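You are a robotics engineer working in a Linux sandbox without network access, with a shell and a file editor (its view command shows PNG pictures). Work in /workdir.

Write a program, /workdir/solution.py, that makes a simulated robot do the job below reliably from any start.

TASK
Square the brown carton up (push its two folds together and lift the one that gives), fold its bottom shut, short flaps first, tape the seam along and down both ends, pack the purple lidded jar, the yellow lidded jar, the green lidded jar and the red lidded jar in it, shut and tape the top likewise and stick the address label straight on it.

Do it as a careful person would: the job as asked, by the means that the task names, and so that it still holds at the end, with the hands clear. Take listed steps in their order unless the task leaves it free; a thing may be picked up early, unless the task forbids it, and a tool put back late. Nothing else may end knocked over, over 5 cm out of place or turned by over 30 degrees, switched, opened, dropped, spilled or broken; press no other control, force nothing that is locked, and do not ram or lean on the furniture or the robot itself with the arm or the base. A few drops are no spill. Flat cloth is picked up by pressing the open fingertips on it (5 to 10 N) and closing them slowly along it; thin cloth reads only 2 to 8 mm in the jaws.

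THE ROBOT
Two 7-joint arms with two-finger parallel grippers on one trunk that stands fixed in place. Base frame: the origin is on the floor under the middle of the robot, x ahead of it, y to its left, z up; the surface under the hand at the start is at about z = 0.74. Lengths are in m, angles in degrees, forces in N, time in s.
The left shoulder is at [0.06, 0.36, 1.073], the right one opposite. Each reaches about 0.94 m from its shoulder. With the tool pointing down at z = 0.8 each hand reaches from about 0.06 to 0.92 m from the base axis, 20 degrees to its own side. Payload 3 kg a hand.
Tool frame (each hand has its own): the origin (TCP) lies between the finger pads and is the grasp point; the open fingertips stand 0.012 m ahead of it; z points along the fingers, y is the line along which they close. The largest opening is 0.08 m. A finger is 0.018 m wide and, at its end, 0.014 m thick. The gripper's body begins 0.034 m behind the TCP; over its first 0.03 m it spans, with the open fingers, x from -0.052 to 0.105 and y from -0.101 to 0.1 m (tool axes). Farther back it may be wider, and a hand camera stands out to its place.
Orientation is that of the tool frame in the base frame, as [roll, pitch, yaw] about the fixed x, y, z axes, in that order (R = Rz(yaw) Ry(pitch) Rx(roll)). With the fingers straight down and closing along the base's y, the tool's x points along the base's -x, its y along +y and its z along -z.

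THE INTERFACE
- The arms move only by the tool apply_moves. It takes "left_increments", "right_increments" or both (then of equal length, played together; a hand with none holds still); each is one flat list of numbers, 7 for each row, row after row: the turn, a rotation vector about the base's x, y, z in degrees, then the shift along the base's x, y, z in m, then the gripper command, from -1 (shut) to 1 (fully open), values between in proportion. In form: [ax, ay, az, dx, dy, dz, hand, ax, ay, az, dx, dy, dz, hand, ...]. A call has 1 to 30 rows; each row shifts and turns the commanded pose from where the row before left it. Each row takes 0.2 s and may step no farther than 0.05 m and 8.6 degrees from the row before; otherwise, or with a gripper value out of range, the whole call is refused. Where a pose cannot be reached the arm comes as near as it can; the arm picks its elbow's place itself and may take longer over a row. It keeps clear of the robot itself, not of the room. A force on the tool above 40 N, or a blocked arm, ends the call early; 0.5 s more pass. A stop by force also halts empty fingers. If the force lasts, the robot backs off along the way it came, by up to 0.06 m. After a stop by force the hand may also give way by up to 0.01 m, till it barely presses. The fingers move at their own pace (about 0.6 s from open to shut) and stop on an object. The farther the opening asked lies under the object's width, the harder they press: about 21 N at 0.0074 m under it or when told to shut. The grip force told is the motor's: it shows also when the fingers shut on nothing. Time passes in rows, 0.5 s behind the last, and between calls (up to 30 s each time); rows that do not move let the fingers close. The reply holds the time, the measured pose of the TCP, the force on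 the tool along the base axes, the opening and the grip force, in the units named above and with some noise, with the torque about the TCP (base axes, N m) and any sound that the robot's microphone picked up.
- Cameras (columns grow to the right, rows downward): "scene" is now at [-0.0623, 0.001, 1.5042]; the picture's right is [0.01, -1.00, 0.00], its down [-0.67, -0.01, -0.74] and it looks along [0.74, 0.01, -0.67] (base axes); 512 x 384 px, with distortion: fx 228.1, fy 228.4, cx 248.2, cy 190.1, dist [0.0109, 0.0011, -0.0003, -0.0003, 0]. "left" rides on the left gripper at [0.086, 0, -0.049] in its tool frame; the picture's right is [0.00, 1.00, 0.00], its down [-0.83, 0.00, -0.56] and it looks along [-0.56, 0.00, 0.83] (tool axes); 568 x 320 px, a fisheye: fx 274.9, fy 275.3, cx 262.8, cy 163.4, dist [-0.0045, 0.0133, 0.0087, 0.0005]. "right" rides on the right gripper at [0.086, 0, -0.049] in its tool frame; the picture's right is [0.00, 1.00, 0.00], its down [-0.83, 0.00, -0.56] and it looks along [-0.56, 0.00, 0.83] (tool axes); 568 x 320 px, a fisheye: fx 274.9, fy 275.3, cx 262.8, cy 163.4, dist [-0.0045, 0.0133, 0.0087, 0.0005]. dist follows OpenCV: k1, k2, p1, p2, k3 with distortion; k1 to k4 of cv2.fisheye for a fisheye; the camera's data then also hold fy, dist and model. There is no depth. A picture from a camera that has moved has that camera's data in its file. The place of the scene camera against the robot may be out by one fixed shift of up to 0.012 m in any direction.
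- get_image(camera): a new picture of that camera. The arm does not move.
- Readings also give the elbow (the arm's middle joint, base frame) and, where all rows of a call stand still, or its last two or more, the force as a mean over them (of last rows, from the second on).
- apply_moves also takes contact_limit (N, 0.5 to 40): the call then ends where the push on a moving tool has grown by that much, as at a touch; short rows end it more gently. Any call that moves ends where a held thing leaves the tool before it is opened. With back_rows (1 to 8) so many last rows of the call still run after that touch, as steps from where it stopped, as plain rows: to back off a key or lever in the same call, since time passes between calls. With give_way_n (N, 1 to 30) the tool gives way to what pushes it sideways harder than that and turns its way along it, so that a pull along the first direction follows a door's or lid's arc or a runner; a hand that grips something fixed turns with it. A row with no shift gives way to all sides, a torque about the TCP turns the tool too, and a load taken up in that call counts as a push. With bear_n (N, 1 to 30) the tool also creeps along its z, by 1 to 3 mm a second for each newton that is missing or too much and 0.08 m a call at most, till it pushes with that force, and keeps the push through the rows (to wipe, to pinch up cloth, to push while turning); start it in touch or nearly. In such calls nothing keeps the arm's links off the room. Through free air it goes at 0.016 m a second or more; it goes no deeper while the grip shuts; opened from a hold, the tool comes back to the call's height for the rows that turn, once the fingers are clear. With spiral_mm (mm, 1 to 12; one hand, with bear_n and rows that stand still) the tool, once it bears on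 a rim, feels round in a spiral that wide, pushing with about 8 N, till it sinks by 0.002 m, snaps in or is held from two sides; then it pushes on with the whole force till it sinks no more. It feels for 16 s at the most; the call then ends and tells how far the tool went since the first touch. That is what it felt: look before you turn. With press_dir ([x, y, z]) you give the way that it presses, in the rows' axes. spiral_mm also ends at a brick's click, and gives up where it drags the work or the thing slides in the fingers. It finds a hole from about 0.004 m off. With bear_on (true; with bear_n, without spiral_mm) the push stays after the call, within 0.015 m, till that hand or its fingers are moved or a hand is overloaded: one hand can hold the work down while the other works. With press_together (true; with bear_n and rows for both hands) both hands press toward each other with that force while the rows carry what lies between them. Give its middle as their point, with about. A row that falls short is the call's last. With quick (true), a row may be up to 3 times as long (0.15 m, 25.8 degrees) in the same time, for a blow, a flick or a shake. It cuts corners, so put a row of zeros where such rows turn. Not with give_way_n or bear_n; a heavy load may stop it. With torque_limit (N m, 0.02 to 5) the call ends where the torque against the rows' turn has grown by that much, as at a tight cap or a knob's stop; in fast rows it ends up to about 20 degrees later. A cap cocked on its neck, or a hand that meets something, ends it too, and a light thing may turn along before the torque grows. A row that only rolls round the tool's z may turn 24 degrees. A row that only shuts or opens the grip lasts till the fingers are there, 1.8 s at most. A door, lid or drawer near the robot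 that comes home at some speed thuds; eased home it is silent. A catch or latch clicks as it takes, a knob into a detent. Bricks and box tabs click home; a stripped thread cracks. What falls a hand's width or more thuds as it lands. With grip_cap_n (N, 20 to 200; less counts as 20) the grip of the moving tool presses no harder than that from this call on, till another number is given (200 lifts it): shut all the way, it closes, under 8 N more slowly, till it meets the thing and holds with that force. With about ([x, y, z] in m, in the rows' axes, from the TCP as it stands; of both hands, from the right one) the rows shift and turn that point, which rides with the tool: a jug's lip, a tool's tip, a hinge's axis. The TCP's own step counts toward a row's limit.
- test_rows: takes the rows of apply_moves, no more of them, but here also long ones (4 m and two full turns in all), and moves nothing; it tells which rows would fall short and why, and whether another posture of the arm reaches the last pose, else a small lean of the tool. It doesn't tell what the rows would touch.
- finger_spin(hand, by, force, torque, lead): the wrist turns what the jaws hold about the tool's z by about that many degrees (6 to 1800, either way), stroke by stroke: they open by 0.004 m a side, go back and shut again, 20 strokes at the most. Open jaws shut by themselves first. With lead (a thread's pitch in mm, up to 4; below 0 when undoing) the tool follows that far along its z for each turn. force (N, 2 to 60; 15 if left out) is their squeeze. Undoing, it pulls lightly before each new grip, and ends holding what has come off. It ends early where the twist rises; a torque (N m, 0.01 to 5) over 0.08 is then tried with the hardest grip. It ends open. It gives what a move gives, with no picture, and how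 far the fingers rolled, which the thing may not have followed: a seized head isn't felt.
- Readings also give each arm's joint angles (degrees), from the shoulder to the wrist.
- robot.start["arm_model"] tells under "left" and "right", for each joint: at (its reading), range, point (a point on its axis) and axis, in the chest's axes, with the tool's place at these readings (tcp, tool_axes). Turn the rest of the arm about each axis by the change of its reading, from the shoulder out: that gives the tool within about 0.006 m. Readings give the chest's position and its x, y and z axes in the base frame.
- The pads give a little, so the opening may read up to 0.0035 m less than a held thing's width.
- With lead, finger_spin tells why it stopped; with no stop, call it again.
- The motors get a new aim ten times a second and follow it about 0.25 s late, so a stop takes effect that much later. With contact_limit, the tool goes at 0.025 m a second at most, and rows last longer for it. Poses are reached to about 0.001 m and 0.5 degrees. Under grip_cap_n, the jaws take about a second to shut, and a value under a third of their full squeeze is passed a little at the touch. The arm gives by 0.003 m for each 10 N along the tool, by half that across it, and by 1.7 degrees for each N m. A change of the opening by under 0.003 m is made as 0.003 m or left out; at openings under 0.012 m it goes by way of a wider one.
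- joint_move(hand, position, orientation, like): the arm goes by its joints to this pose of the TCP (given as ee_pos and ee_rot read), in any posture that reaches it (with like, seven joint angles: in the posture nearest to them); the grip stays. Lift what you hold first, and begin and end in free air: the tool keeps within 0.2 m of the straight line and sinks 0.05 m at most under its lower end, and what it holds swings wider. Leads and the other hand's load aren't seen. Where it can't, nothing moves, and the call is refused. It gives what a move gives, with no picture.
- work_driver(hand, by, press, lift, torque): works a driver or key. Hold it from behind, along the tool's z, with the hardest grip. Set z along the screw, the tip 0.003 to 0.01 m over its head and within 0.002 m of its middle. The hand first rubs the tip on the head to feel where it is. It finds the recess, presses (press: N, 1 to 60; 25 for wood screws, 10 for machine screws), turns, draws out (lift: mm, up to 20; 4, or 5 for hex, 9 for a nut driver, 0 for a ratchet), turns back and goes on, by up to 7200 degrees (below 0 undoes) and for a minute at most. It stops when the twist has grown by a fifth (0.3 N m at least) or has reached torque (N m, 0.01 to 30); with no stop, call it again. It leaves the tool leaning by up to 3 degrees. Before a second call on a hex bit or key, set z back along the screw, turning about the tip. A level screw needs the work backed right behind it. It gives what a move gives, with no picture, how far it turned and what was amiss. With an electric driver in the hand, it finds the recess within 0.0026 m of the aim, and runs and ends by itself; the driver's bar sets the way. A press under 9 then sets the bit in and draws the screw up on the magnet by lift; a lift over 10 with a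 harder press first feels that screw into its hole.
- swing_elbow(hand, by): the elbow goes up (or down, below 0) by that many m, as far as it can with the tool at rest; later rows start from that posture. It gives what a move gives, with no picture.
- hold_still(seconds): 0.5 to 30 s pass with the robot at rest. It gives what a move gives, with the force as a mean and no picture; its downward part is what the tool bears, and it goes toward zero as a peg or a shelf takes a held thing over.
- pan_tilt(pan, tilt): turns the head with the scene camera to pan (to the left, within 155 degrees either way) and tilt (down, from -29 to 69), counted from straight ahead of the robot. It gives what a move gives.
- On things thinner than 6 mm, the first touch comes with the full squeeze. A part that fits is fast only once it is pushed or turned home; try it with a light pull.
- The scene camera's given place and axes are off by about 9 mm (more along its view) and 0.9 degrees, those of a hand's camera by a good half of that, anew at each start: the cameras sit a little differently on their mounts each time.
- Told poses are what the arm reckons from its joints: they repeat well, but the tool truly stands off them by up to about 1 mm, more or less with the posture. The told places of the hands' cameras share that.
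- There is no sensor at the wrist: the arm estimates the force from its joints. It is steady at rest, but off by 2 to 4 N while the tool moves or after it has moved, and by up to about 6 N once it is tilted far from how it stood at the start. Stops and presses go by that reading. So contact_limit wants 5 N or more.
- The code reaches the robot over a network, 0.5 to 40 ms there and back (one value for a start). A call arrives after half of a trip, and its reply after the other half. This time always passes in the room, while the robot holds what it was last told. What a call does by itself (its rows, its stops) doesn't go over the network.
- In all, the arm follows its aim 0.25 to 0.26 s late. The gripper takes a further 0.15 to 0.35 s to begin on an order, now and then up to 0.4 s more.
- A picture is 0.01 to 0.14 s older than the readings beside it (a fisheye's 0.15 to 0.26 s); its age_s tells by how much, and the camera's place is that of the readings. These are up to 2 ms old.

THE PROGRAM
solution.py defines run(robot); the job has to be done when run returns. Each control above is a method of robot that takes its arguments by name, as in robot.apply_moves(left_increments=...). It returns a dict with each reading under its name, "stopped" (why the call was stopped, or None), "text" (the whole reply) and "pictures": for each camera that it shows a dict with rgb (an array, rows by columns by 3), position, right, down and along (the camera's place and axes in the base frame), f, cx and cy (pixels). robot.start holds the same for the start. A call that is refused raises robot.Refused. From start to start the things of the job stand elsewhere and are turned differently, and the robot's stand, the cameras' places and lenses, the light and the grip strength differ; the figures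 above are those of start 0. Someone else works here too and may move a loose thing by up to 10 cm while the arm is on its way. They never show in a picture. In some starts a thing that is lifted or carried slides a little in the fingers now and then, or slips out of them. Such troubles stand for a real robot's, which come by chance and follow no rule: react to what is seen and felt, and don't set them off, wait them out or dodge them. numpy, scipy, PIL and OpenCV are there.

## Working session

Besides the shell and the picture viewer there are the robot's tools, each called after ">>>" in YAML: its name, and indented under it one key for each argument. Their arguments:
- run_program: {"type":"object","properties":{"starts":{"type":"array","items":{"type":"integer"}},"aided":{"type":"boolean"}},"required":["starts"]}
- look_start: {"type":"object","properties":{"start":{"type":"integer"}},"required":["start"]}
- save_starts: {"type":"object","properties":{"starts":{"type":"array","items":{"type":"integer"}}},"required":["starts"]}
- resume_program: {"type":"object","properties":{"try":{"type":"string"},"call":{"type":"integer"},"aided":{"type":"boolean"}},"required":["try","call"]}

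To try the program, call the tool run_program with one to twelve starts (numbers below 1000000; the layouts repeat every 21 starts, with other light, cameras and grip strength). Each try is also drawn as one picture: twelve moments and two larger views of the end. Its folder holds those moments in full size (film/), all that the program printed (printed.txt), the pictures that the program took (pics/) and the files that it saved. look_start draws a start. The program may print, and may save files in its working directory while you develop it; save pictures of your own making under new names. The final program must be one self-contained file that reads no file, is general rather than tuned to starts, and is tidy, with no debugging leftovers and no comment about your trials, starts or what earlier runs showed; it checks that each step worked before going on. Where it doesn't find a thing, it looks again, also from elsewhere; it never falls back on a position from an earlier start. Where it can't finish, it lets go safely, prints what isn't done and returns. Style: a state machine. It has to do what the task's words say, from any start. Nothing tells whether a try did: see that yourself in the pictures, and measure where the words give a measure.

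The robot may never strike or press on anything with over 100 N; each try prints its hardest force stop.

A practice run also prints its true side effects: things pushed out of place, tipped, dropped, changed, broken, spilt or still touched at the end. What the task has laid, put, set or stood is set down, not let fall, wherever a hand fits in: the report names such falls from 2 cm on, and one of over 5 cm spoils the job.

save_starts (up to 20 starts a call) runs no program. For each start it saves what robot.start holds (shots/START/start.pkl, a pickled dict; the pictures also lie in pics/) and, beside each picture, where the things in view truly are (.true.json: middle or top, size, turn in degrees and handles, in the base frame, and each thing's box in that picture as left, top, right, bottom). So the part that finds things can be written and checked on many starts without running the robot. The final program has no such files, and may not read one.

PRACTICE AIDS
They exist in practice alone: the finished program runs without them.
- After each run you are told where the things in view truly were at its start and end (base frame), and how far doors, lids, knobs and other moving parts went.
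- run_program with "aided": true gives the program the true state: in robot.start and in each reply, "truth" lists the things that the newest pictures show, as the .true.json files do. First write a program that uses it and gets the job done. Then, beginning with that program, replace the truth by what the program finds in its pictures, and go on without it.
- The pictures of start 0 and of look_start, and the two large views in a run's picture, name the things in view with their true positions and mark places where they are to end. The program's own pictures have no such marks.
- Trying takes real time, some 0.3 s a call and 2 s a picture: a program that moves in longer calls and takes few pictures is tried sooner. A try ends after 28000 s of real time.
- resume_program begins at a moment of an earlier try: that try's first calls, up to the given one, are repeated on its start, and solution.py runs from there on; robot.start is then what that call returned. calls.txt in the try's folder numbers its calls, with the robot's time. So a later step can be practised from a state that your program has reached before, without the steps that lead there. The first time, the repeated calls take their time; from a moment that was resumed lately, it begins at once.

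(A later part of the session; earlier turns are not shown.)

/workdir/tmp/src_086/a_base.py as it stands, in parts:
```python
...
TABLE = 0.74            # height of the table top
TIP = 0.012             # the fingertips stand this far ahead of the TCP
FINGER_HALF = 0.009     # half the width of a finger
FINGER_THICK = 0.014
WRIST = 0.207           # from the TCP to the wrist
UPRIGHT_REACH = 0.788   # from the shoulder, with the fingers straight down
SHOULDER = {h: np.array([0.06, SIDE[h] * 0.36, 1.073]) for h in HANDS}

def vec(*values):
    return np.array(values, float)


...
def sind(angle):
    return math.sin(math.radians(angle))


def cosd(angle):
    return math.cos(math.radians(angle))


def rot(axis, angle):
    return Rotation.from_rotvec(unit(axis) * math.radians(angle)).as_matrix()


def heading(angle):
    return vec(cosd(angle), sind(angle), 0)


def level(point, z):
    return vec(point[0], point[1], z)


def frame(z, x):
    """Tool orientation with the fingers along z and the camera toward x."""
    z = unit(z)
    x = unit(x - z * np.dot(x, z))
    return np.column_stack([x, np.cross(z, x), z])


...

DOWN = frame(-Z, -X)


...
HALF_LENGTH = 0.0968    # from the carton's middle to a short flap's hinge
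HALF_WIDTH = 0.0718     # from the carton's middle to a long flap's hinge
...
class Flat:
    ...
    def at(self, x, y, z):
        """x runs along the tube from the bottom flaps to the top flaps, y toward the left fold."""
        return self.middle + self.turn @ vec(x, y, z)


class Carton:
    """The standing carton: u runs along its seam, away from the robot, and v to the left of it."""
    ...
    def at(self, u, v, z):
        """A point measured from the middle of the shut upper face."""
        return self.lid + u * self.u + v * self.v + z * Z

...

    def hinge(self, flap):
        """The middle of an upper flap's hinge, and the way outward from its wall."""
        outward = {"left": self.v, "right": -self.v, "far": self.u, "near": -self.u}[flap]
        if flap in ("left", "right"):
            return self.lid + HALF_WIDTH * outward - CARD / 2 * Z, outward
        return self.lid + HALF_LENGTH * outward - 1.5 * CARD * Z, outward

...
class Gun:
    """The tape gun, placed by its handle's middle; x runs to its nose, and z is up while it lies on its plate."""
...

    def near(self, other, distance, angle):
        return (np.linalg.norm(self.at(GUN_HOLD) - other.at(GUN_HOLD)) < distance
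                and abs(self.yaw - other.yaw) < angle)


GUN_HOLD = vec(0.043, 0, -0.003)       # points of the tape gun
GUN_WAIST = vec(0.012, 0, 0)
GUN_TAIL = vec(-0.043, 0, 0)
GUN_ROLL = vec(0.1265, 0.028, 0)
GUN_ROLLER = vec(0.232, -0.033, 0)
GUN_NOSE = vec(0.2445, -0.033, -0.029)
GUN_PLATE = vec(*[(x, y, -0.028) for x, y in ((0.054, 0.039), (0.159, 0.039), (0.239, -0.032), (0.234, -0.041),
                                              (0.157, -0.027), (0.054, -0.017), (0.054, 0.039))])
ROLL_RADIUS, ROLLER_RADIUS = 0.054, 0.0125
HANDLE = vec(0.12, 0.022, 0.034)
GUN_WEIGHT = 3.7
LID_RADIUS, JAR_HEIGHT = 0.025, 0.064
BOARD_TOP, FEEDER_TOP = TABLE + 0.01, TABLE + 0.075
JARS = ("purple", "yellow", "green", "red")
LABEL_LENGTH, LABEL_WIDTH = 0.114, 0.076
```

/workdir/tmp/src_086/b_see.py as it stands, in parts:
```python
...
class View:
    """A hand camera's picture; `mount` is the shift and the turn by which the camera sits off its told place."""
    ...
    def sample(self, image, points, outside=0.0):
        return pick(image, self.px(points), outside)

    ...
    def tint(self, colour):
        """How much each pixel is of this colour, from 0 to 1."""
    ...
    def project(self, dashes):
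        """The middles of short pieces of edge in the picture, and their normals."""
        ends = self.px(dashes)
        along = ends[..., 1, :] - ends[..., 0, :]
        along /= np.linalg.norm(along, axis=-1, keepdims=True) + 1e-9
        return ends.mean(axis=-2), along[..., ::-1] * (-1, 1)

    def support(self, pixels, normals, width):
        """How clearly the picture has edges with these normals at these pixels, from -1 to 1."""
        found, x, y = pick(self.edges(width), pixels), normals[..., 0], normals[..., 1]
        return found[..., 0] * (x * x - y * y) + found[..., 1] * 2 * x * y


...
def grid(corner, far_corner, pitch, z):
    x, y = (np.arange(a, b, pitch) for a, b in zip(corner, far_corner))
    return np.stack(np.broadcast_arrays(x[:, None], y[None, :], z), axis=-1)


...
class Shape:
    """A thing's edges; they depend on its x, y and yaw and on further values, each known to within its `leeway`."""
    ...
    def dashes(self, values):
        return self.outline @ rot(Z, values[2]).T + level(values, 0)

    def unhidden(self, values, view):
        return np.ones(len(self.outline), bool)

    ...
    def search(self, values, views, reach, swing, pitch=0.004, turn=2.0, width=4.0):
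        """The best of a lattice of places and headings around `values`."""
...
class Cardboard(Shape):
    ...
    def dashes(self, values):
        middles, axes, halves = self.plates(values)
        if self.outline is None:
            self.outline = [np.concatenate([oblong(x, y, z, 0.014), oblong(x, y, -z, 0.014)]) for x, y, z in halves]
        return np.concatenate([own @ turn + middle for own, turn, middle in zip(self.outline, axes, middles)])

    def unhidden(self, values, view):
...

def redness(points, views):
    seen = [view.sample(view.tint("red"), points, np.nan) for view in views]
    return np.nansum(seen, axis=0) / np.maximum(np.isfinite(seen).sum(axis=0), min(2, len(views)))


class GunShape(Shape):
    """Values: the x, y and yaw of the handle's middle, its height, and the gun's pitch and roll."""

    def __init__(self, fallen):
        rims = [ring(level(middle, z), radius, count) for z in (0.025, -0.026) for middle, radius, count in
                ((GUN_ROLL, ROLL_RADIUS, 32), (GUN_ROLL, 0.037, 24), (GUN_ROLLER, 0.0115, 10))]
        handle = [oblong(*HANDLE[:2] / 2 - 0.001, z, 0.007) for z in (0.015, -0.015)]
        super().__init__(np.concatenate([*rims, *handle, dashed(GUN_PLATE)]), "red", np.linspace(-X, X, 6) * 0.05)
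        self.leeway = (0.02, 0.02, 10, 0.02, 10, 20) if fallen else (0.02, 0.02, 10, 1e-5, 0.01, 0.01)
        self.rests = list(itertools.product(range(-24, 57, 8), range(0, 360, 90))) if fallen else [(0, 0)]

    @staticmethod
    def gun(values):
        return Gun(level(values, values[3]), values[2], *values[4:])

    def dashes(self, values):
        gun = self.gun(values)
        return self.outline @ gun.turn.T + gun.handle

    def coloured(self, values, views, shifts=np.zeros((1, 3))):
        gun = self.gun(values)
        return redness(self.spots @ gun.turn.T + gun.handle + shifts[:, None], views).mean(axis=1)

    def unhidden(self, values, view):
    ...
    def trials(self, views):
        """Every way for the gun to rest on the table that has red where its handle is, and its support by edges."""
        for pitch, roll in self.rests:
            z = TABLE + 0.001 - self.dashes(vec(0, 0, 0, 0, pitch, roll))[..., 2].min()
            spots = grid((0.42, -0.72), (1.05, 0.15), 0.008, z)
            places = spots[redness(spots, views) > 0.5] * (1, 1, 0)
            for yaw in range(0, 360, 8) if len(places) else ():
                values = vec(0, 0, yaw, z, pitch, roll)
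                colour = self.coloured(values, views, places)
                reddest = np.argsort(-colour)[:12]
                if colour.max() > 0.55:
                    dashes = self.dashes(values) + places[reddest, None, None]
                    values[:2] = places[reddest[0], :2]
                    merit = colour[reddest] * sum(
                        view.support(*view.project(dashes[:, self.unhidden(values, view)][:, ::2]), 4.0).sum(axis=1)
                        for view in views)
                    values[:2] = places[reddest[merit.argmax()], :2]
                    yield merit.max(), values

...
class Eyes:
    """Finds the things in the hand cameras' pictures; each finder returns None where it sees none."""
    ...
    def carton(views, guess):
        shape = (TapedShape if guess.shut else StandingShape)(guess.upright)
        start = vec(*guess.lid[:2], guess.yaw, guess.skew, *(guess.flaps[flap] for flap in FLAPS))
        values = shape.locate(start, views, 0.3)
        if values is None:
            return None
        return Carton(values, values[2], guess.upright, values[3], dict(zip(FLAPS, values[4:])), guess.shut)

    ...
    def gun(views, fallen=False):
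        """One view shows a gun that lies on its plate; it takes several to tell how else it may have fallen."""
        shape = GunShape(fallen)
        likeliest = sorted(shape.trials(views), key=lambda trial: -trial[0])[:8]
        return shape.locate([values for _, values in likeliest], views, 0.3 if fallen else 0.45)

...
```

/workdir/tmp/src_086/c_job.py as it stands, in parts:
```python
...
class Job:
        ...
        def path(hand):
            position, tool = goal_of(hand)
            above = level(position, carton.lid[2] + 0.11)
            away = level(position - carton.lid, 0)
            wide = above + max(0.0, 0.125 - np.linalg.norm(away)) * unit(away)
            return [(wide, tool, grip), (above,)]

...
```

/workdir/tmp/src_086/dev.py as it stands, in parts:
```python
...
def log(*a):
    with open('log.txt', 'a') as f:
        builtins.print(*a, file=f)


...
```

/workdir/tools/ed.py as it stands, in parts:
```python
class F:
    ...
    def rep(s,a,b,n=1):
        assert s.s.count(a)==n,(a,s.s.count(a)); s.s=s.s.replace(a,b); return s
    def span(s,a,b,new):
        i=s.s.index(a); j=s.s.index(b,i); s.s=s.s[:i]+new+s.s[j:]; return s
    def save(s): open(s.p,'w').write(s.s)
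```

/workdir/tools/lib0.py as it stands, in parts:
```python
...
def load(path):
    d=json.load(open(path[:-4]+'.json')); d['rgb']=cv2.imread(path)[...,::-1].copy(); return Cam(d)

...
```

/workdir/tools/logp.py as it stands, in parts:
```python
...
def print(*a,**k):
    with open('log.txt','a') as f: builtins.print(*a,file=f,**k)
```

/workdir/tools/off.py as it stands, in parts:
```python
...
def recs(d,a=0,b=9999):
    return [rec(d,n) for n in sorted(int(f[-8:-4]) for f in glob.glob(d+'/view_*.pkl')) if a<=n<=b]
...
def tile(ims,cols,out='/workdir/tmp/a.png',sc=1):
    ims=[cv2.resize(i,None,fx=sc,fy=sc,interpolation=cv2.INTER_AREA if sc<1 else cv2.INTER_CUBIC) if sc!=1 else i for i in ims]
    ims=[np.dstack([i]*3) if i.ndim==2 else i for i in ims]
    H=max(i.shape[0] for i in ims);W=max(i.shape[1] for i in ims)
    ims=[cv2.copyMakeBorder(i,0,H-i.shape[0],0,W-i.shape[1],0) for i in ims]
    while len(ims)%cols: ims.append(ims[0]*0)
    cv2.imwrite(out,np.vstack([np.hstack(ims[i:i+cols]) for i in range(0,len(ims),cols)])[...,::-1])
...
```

```bash
cd /workdir
cat > tmp/pl1.py <<'E'
import sys; exec(open('src/a_base.py').read())
REACH=0.792
def lattice(lo, hi, pitch=0.025):
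    return np.array(list(itertools.product(*(np.linspace(a, b, 2 + int((b - a) / pitch)) for a, b in zip(lo, hi)))))
BODY=np.concatenate([lattice((-0.032,-0.1,-0.2),(0.032,0.1,-0.034),0.035),lattice((-0.052,-0.035,-0.2),(0.105,0.035,-0.034),0.035)])
def fingers(gap):
    return np.array([(x,s*(gap/2+0.014),z) for x in (-.009,.009) for s in (-1,1) for z in (0.012,-0.012)])
def depth(P, mid, turn, half):
    return np.clip((half-np.abs((P-mid)@turn)).min(axis=-1).max(axis=-1),0,None)
def plan(gun, carton, label, lyaw, show=True):
    m=0.006
    boxes=[(level(carton.lid,TABLE),rot(Z,carton.yaw),vec(.1+m,.075+m,carton.lid[2]+.035-TABLE)),
           (level(label,TABLE)+0.013*heading(lyaw),rot(Z,lyaw),vec(.073+m,.06+m,.078)),
           (vec(.8,0,0.24),np.eye(3),vec(1,1,.503))]
    res=(gun.roll+45)%90-45
    out=[]
    pts=[(vec(x,0,0),HANDLE[1+gun.quarters%2],abs(x-0.03)*10) for x in (0.043,0.012,-0.015,-0.043)]
    if gun.quarters%2: pts.append((GUN_ROLL,0.056,1.0))
    for skew,flip,tilt,lean in itertools.product(range(-40,41,10),(0,180),range(-30,31,10),range(-48,49,8)):
        tool=rot(Z,gun.yaw+skew)@rot(X,res+tilt)@rot(Y,max(0,gun.pitch)+lean)@DOWN@rot(Z,flip)
        for p,w,c in pts:
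            need=w/cosd(skew)/cosd(tilt)+0.018*abs(math.tan(math.radians(skew)))+0.03*abs(sind(tilt))+0.016
            if need>0.08: continue
            hold=gun.at(p)-(0.025 if w>0.05 else 0.006)*tool[:,2]
            az=math.degrees(math.atan2(*(hold-SHOULDER['right'])[1::-1]))
            y=(gun.yaw+skew+flip-az+135)%360-135
            if not -112<y<202: continue
            over=np.linalg.norm(hold-WRIST*tool[:,2]-SHOULDER['right'])-REACH
            if over>0: continue
            P=np.concatenate([BODY,fingers(need)])@tool.T+hold
            pen=sum(depth(P,*b) for b in boxes)
            if w<0.05: pen+=depth(P[:-8],gun.at(GUN_ROLL),gun.turn,vec(.048,.048,.026))
            out.append((c+abs(skew)/20+abs(tilt)/15+abs(lean+16)/40+flip/360+pen*400,round(pen*1000),round(p[0],3),skew,flip,tilt,lean))
    return min(out) if out else None
C=dict(a=((818,-201,772),188,-22,270,(851,-284)),c=((693,-213,772),-99,-22,270,(840,-285)),d=((830,33,769),-104,0,0,(851,-284)),e=((829,-28,769),-112,0,0,(848,-295)),
 f=((971,41,762),-103,-3,179,(825,-290)),g=((770,-165,772),203,-21,269,(830,-277)),h=((764,81,772),-72,-21,270,(836,-275)),i=((898,53,761),-89,-3,179,(840,-289)),
 j=((797,-38,769),-139,0,0,(834,-292)),k=((907,-58,772),-126,-21,270,(840,-285)),b=((990,-100,930),185,45,300,(840,-285)),
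 l=((594,-14,773),-65,-3,179,(840,-285)),m=((832,-166,769),186,0,0,(848,-295)))
for n,(h,y,p,r,lab) in C.items():
    g=Gun(vec(*h)/1000,y,p,r); s=n
    for cy in (-0.075,0.055,-0.225):
        b=plan(g,Carton(vec(.648,cy,0),-5 if cy<0 else 0,False),vec(*lab,0)/1000,0)
        s+=' | '+('none' if b is None else f'{b[0]:.1f} pen{b[1]} x{b[2]} sk{b[3]} f{b[4]} t{b[5]} l{b[6]}')
    print(s)
E
time python3 tmp/pl1.py
```

```text
a | 2.8 pen5 x0.043 sk-10 f0 t0 l-8 | 1.0 pen0 x0.126 sk0 f0 t0 l-16 | 10.9 pen21 x0.012 sk-30 f0 t10 l0
c | 1.0 pen0 x0.126 sk0 f0 t0 l-16 | 0.2 pen0 x0.043 sk0 f0 t0 l-16 | 2.5 pen0 x0.126 sk0 f180 t0 l24
d | 8.7 pen9 x-0.043 sk-40 f0 t20 l32 | 14.5 pen24 x0.043 sk40 f180 t20 l24 | 2.4 pen0 x0.043 sk0 f180 t20 l0
e | 11.3 pen22 x0.043 sk-40 f0 t0 l8 | 3.7 pen0 x0.043 sk40 f180 t10 l0 | 2.2 pen0 x0.043 sk0 f180 t20 l-8
f | none | none | none
g | 5.6 pen6 x0.126 sk10 f0 t0 l48 | 0.3 pen0 x0.043 sk0 f0 t0 l-8 | 6.3 pen10 x-0.043 sk-10 f0 t10 l0
h | 1.5 pen0 x0.012 sk0 f0 t20 l-16 | 2.7 pen0 x0.126 sk-10 f0 t0 l32 | 1.4 pen0 x0.012 sk0 f0 t10 l8
i | 37.5 pen80 x0.043 sk-30 f180 t30 l32 | 31.9 pen68 x0.043 sk-20 f180 t30 l32 | 20.1 pen38 x0.043 sk-20 f180 t30 l32
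j | 8.7 pen8 x-0.043 sk-40 f0 t-30 l8 | 5.6 pen3 x-0.043 sk-30 f0 t-20 l16 | 0.5 pen0 x0.043 sk0 f0 t0 l0
k | 8.6 pen15 x0.126 sk10 f180 t0 l8 | 2.1 pen0 x0.126 sk0 f180 t0 l8 | 5.0 pen4 x-0.015 sk-30 f0 t0 l40
b | 0.7 pen0 x0.043 sk0 f0 t0 l8 | 0.7 pen0 x0.043 sk0 f0 t0 l8 | 0.7 pen0 x0.043 sk0 f0 t0 l8
l | 6.3 pen13 x-0.043 sk0 f0 t0 l-32 | 10.0 pen18 x0.043 sk-20 f180 t0 l32 | 0.1 pen0 x0.043 sk0 f0 t0 l-16
m | 2.7 pen2 x0.012 sk10 f0 t10 l0 | 1.2 pen0 x0.043 sk0 f0 t10 l0 | 1.7 pen0 x0.012 sk10 f0 t10 l0
real	0m12.622s
user	0m11.876s
sys	0m0.231s
```

```bash
cd /workdir; sed -n 1,40p tools/off.py | cut -c1-200; ls runs/087_start2/view_* | tail -22 | xargs -n1 basename | tr '\n' ' '; python3 -c "
import json;print({k:(v if k!='x' else 0) for k,v in json.load(open('runs/086_start11/pics/234_right.json')).items()})" | cut -c1-600; ls runs/086_start11/pics/234*; ls runs/*/case_*_gun.pkl | wc -l
```

```text
"""offline harness: from off import *  (loads src/a_base + b_see)"""
import glob,pickle,cv2,numpy as np,time,sys,os
exec(open('/workdir/src/a_base.py').read()); exec(open('/workdir/src/b_see.py').read())
np.set_printoptions(precision=2,suppress=True,linewidth=170)
def rundir(r):
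    r,_,s=str(r).partition('s'); return glob.glob(f'/workdir/runs/{int(r):03d}_'+(f'start{s}' if s else '*'))[0]
def rec(d,n):
    r=pickle.load(open(f'{d}/view_{n:04d}.pkl','rb'))
    r['pic']['rgb']=cv2.imdecode(np.frombuffer(r['pic']['rgb'],np.uint8),1); return r
def recs(d,a=0,b=9999):
    return [rec(d,n) for n in sorted(int(f[-8:-4]) for f in glob.glob(d+'/view_*.pkl')) if a<=n<=b]
def rich(v):
    if isinstance(v,tuple) and len(v)==3 and isinstance(v[0],str) and v[0]=='__obj__':
        o=object.__new__(globals()[v[1]]); o.__dict__.update(v[2]); return o
    return v
def cases(d,method='*'):
    for f in sorted(glob.glob(f'{d}/case_*_{method}.pkl')):
        c=pickle.load(open(f,'rb')); c['args']=[rich(a) for a in c['args']]; c['out']=rich(c['out']); yield c
def tile(ims,cols,out='/workdir/tmp/a.png',sc=1):
    ims=[cv2.resize(i,None,fx=sc,fy=sc,interpolation=cv2.INTER_AREA if sc<1 else cv2.INTER_CUBIC) if sc!=1 else i for i in ims]
    ims=[np.dstack([i]*3) if i.ndim==2 else i for i in ims]
    H=max(i.shape[0] for i in ims);W=max(i.shape[1] for i in ims)
    ims=[cv2.copyMakeBorder(i,0,H-i.shape[0],0,W-i.shape[1],0) for i in ims]
    while len(ims)%cols: ims.append(ims[0]*0)
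    cv2.imwrite(out,np.vstack([np.hstack(ims[i:i+cols]) for i in range(0,len(ims),cols)])[...,::-1])
def dots(view,P,col=(0,255,255),im=None,k=2,flip=True):
    im=cv2.resize(view.rgb,None,fx=k,fy=k,interpolation=cv2.INTER_CUBIC) if im is None else im
    for x,y in (view.px(P).reshape(-1,2)+0.5)*k-0.5:
        if 0<=x<im.shape[1]-1 and 0<=y<im.shape[0]-1: im[int(round(y)),int(round(x))]=col; im[int(round(y))+1 if y<im.shape[0]-2 else 0,int(round(x))]=col
    return im
def up(view,im): return im[::-1,::-1].copy() if view.axes[2,1]>0 else im
def true_carton(T,guess):
    walls=['brown carton','brown carton back wall','brown carton left wall','brown carton right wall']
    f,k,l,r=(vec(*T[n]['centre']) for n in walls); mid=(f+k+l+r)/4
    u=unit(level(r-l,0)); u*=np.sign(u@guess.u); w=unit(level(k-f,0)); w*=np.sign(w@guess.v)
    yaw=math.degrees(math.atan2(u[1],u[0])); c=Carton(mid,yaw,guess.upright,math.degrees(math.atan2(w[1],w[0]))-90-yaw)
    for name,p in zip(('front','back','left','right'),(f,k,l,r)):
        key=('left' if (p-mid)@c.v>0 else 'right') if name in('front','back') else ('far' if (p-mid)@c.u>0 else 'near')
        c.flaps[key]=T.get(f"brown carton {name} {'top' if guess.upright else 'bottom'} flap",{}).get('now',np.nan)
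    return c
view_0156.pkl view_0164.pkl view_0165.pkl view_0168.pkl view_0169.pkl view_0172.pkl view_0173.pkl view_0176.pkl view_0177.pkl view_0180.pkl view_0181.pkl view_0185.pkl view_0186.pkl view_0187.pkl view_0190.pkl view_0193.pkl view_0196.pkl view_0199.pkl view_0202.pkl view_0203.pkl view_0204.pkl view_0205.pkl {'position': [0.7305, -0.3615, 1.0889], 'right': [-0.9401, 0.3411, 0.0035], 'down': [0.2841, 0.7772, 0.5615], 'along': [0.1889, 0.5288, -0.8275], 'f': 274.9, 'cx': 262.8, 'cy': 163.4, 'fy': 275.3, 'dist': [-0.0045, 0.0133, 0.0087, 0.0005], 'model': 'fisheye', 'age_s': 0.231}
runs/086_start11/pics/234_right.json
runs/086_start11/pics/234_right.png
1175
```

```bash
cd /workdir; cat > tmp/mkset.py <<'E'
import sys,re,json; sys.path.insert(0,'tools')
from off import *
S=[]
def mounts(d):
    s=pickle.load(open(sorted(glob.glob(d+'/snap_*'))[-1],'rb')); return s['eyes']['mount']
for d in sorted(glob.glob('runs/087_*')):
    L=open(d+'/log.txt').read(); M=mounts(d)
    for m in re.finditer(r'GUNTRUTH dropped views (\d+)\.\.(\d+) \w+ (\[.*?\]) (\[.*?\]) (\S+) (\S+)',L):
        a,b=int(m[1]),int(m[2]); ex=recs(d,a+1,b)
        after=[r for r in recs(d,b+1,b+25) if r['state']=='seize_gun' and 'find' in str(r['where'])+'find' and r['cam']=='right'][1:6]
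        before=recs(d,a-6,a)[-2:]
        S.append(dict(name=d[5:]+f'@{a}',M=M,hover=before,extra=ex,std=after,truth=(eval(m[3]),eval(m[4]),float(m[5]),float(m[6]))))
        print(S[-1]['name'],[r['cam'][0] for r in before],len(ex),[np.round(r['reading']['right_ee_pos'],2).tolist() for r in after][-1:],len(after))
d='runs/086_start11'
def pic(n,c):
    j=json.load(open(f'{d}/pics/{n}_{c}.json')); j['rgb']=cv2.imread(f'{d}/pics/{n}_{c}.png')[...,::-1].copy(); return dict(cam=c,pic=j)
S.append(dict(name='086s11',M=mounts(d),hover=[pic(217,'left'),pic(218,'right')],extra=[],std=[pic(n,'right') for n in (222,225,228,231,234)],truth=None))
pickle.dump(S,open('tmp/gunset.pkl','wb'))
s=[x for x in S if 'start8' in x['name']][-1]
tile([r['pic']['rgb'] for r in s['extra']],4,sc=0.62)
E
python3 tmp/mkset.py
```

```text
087_start12@165 ['l', 'r'] 8 [[0.76, -0.28, 1.04]] 5
087_start13@167 ['l', 'r'] 8 [[0.76, -0.06, 0.93]] 2
087_start2@165 ['l', 'r'] 8 [[0.76, -0.28, 1.04]] 5
087_start3@179 ['l', 'r'] 8 [[0.6, -0.42, 1.0]] 2
087_start3@258 ['l', 'r'] 8 [[0.77, -0.08, 0.95]] 5
087_start6@164 ['l', 'r'] 8 [[0.76, -0.28, 1.04]] 5
087_start7@247 ['l', 'r'] 8 [[0.76, -0.28, 1.04]] 5
087_start8@224 ['l', 'r'] 8 [[0.76, -0.28, 1.04]] 5
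087_start8@332 ['l', 'r'] 8 [[0.76, -0.28, 1.04]] 5
087_start9@164 ['l', 'r'] 8 [[0.76, -0.28, 1.04]] 5
```

View /workdir/tmp/a.png

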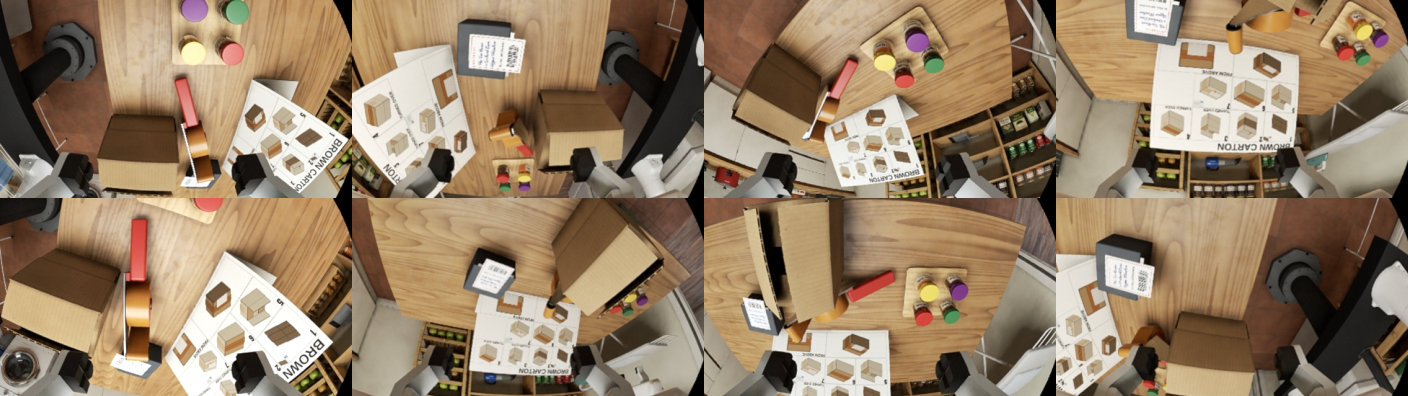

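```bash
cd /workdir/tools; cat > /tmp/e1.py <<'E'
from ed import F
f=F('b_see.py')
f.span('def redness(points, views):','class GunShape(Shape):','''def clearest(marks):
    """The mean of the three best marks that the views give; the thing may be hidden in the others."""
    return np.sort(marks, axis=0)[-3:].mean(axis=0)


''')
f.rep('''        self.rests = list(itertools.product(range(-24, 57, 8), range(0, 360, 90))) if fallen else [(0, 0)]
''','''        self.rests = [(0, 0)]
        if fallen:      # it lies on one of four sides, or leans on something in any way
            self.rests = [*itertools.product(range(-24, 25, 8), range(0, 360, 90)),
                          *itertools.product(range(32, 65, 8), range(0, 360, 45))]
''')
f.rep('''        gun = self.gun(values)
        return redness(self.spots @ gun.turn.T + gun.handle + shifts[:, None], views).mean(axis=1)
''','''        gun = self.gun(values)
        spots = self.spots @ gun.turn.T + gun.handle + shifts[:, None]
        return clearest([view.sample(view.tint("red"), spots) for view in views]).mean(axis=1)

    def score(self, values, views):
        return clearest([Shape.score(self, values, [view]) for view in views])
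''')
f.rep('''            spots = grid((0.42, -0.72), (1.05, 0.15), 0.008, z)
            places = spots[redness(spots, views) > 0.5] * (1, 1, 0)
''','''            spots = grid((0.42, -0.72), (1.1, 0.2), 0.008, z)
            places = spots[clearest([view.sample(view.tint("red"), spots) for view in views]) > 0.6] * (1, 1, 0)
''')
f.rep('''                if colour.max() > 0.55:
''','''                if colour.max() > 0.7:
''')
f.rep('''                    merit = colour[reddest] * sum(
                        view.support(*view.project(dashes[:, self.unhidden(values, view)][:, ::2]), 4.0).sum(axis=1)
                        for view in views)
''','''                    merit = colour[reddest] * clearest([
                        view.support(*view.project(dashes[:, self.unhidden(values, view)][:, ::2]), 4.0).sum(axis=1)
                        for view in views])
''')
f.save()
E
PYTHONPATH=.:$PYTHONPATH python3 /tmp/e1.py; cd ..; grep -n "lru_cache" src/b_see.py; cat > tmp/gv1.py <<'E'
import sys; sys.path.insert(0,'tools')
from off import *
N=[]
def note(*a): N.append(a)
import off; off.note=note
S=pickle.load(open('tmp/gunset.pkl','rb'))
for s in S[int(sys.argv[1])::2]:
    ex=s['extra']; std=s['std'][:4] if 'start13' not in s['name'] and 'start3@' not in s['name'] else s['std'][:1]
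    R=std+[ex[i] for i in (1,0,4,6)] if ex else s['std']+s['hover'][:1]
    V=[View(r['pic'],s['M'][r['cam']]) for r in R]
    t=time.time(); g=Eyes.gun(V,True); v,sc=N[-1][1:]
    print(s['name'],len(V),f'{time.time()-t:.0f}s',None if v is None else np.round(v*[1000,1000,1,1000,1,1]).astype(int).tolist(),round(sc,2),s['truth'] and s['truth'][1:],flush=True)
E
(python3 tmp/gv1.py 0 > tmp/o0.txt & python3 tmp/gv1.py 1 > tmp/o1.txt; wait); cat tmp/o0.txt tmp/o1.txt
```

```text
57:    @functools.lru_cache(8)
62:    @functools.lru_cache(8)
087_start12@165 8 9s [898, 51, 271, 760, -3, 179] 0.65 ([898, 53, 761], -89.0, 176.0)
087_start2@165 8 14s [829, 29, 256, 769, 0, 0] 0.56 ([830, 33, 769], -104.0, 0.0)
087_start3@258 5 6s [831, -28, 247, 769, 0, 1] 0.57 ([832, -24, 769], -112.0, 0.0)
087_start7@247 8 14s [770, -165, 203, 772, -21, 270] 0.56 ([772, -163, 772], -157.0, 90.0)
087_start8@332 8 8s [764, 77, 288, 773, -21, 270] 0.5 ([764, 81, 772], -72.0, 90.0)
086s11 6 11s [1022, -87, 170, 888, 34, 270] 0.42 None
087_start13@167 5 5s [799, -37, 221, 768, 0, 0] 0.51 ([800, -34, 769], -139.0, 0.0)
087_start3@179 5 5s [833, -165, 186, 769, 0, 0] 0.51 ([837, -165, 769], -174.0, 0.0)
087_start6@164 8 11s [971, 40, 257, 761, -3, 179] 0.57 ([972, 44, 761], -104.0, 176.0)
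087_start8@224 8 14s [860, -152, 200, 773, -21, 270] 0.53 ([862, -150, 772], -160.0, 90.0)
087_start9@164 8 8s [736, -376, 144, 763, -2, 181] 0.51 ([739, -373, 761], 145.0, 176.0)
```

```bash
cd /workdir; python3 - <<'E'
import glob,re,numpy as np
R={0:[],1:[]}
for d in glob.glob('runs/072_*')+glob.glob('runs/086_*'):
    L=open(d+'/log.txt').read().splitlines(); up=0; seen=set()
    for i,l in enumerate(L):
        if l.startswith('== turn_over'): 
            k=('t',up); up=1
        elif l.startswith('== hold_shut'): k=('h',up)
        elif l.startswith('== fetch_label'): k=('l',up)
        else: continue
        if k in seen: continue
        seen.add(k)
        m=next(m for x in L[i::-1] if (m:=re.search(r'CARTON \[(\d+),(-?\d+)\] yaw (\S+)',x)))
        R.setdefault(k,[]).append([float(x) for x in m.groups()])
for k,v in R.items():
    if v: print(k,len(v),np.min(v,0),np.median(v,0),np.max(v,0))
E
cd tools; cat > /tmp/e2.py <<'E'
from ed import F
f=F('a_base.py')
f.rep('''DOWN = frame(-Z, -X)
''','''def lattice(corner, far_corner, pitch):
    """Points all through a box."""
    return vec(*itertools.product(*(np.linspace(a, b, 2 + int((b - a) / pitch)) for a, b in zip(corner, far_corner))))


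def intrusion(points, middle, turn, half):
    """How deep the points reach into a box."""
    return max(0.0, (half - np.abs((points - middle) @ turn)).min(axis=1).max())


DOWN = frame(-Z, -X)
# The gripper's body and its camera in the tool's axes, with the room that they pass through on their way in.
HAND_ROOM = np.concatenate([lattice((-0.032, -0.1, -0.2), (0.032, 0.1, -0.034), 0.035),
                            lattice((-0.052, -0.035, -0.2), (0.105, 0.035, -0.034), 0.035)])
''')
f.rep('''    def hinge(self, flap):
''','''    def room(self):
        """The box that holds the carton while its flaps are folded in."""
        size = vec(HALF_LENGTH + 0.009, HALF_WIDTH + 0.009, self.lid[2] + 0.035 - TABLE)
        return level(self.lid, TABLE), rot(Z, self.yaw), size

    def hinge(self, flap):
''')
f.span('''    def near(self, other, distance, angle):''','''GUN_ROLL = vec(''','''    def near(self, other, distance, angle):
        return (np.linalg.norm(self.at(GUN_HOLD) - other.at(GUN_HOLD)) < distance
                and abs(self.yaw - other.yaw) < angle)

    def grasps(self, parts):
        """The right hand's ways to take the gun by these parts; the closing jaws turn it square to themselves."""
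        head = self.at(vec(0.117, 0.028, -0.002)), self.turn, vec(0.063, 0.055, 0.028)
        for part, reverse, skew, tilt, lean in itertools.product(parts, (0, 180), range(-40, 41, 10),
                                                                 range(-30, 31, 10), range(-56, 57, 8)):
            point, cost = GUN_PARTS[part]
            width, depth = (ROLL_WIDTH, 0.025) if part == "roll" else (HANDLE[1 + self.quarters % 2], 0.0)
            gap = (width / cosd(tilt) + 2 * FINGER_HALF * sind(abs(skew))) / cosd(skew) + 0.03 * sind(abs(tilt)) + 0.018
            tool = rot(Z, self.yaw + skew) @ rot(X, (self.roll + 45) % 90 - 45 + tilt) @ rot(Y, lean) @ DOWN
            hold, tool = self.at(point) - depth * tool[:, 2], tool @ rot(Z, reverse)
            arm = hold - WRIST * tool[:, 2] - SHOULDER["right"]
            bearing = math.degrees(math.atan2(arm[1], arm[0]))
            twist = (self.yaw + skew + reverse - bearing - WRIST_TURNS[0]) % 360 + WRIST_TURNS[0]
            if gap <= 0.08 and np.linalg.norm(arm) < ARM_REACH and twist < WRIST_TURNS[1]:
                fingers = lattice((-1, -1, -1), (1, 1, 1), 3) * (FINGER_HALF, gap / 2 + FINGER_THICK, TIP)
                room = np.concatenate([HAND_ROOM, fingers]) @ tool.T + hold
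                cost += abs(skew) / 20 + abs(tilt) / 15 + abs(lean - max(0, self.pitch) + 16) / 40 + reverse / 360
                cost += 0 if part == "roll" else BLOCKED * intrusion(room, *head)
                yield Grasp(part, width, gap, hold, tool, bearing + twist, reverse, room, cost)


Grasp = collections.namedtuple("Grasp", "part width gap hold tool yaw reverse room cost")
BLOCKED = 400           # the cost of a grasp for each metre by which something is in its way

GUN_HOLD = vec(0.043, 0, -0.003)       # points of the tape gun
GUN_TAIL = vec(-0.043, 0, 0)
''')
f.rep('''ROLL_RADIUS, ROLLER_RADIUS = 0.054, 0.0125
''','''# Where a fallen gun may be taken, and at what cost: the farther from its middle, the more it sags.
GUN_PARTS = {"neck": (0.035 * X, 0.0), "waist": (0.012 * X, 0.2), "hip": (-0.015 * X, 0.6), "tail": (GUN_TAIL, 1.0),
             "roll": (GUN_ROLL - 0.002 * Z, 1.0)}
ROLL_RADIUS, ROLL_WIDTH, ROLLER_RADIUS = 0.054, 0.056, 0.0125
''')
f.rep('''UPRIGHT_REACH = 0.788   # from the shoulder, with the fingers straight down
''','''ARM_REACH = 0.788       # from the shoulder to the wrist
WRIST_TURNS = (-110, 200)       # how far the right hand can turn about the vertical against its arm
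''')
f.save()
f=F('b_see.py')
f.s=f.s.replace('lru_cache(8)','lru_cache(32)')
f.save()
E
PYTHONPATH=.:$PYTHONPATH python3 /tmp/e2.py; cat ed.py | head -20; cd ..; python3 - <<'E'
import pickle,numpy as np,glob
m=pickle.load(open(sorted(glob.glob('shots/*/start.pkl'))[0],'rb'))['arm_model']['right']
J=m['joints'] if 'joints' in m else m
print([ (j['point'],j['range']) for j in J] if isinstance(J,list) else J.keys())
E
```

```text
('h', 0) 20 [649.  -82.   -6.2] [653.  -77.   -4.9] [657.  -70.   -3.2]
('t', 0) 17 [651. -82.  -5.] [657.  -76.   -3.8] [660.  -68.   -2.3]
('h', 1) 17 [636.  -81.   -9.2] [642.  -78.   -7.6] [650.  -75.   -6.8]
('l', 1) 17 [638.  -82.   -9.2] [643.  -78.   -7.7] [652.  -75.   -6.7]
class F:
    def __init__(s,name): s.p='/workdir/src/'+name; s.s=open(s.p).read()
    def rep(s,a,b,n=1):
        assert s.s.count(a)==n,(a,s.s.count(a)); s.s=s.s.replace(a,b); return s
    def span(s,a,b,new):
        i=s.s.index(a); j=s.s.index(b,i); s.s=s.s[:i]+new+s.s[j:]; return s
    def save(s): open(s.p,'w').write(s.s)
dict_keys(['at', 'range', 'point', 'axis', 'slides', 'tcp', 'tool_axes'])
```

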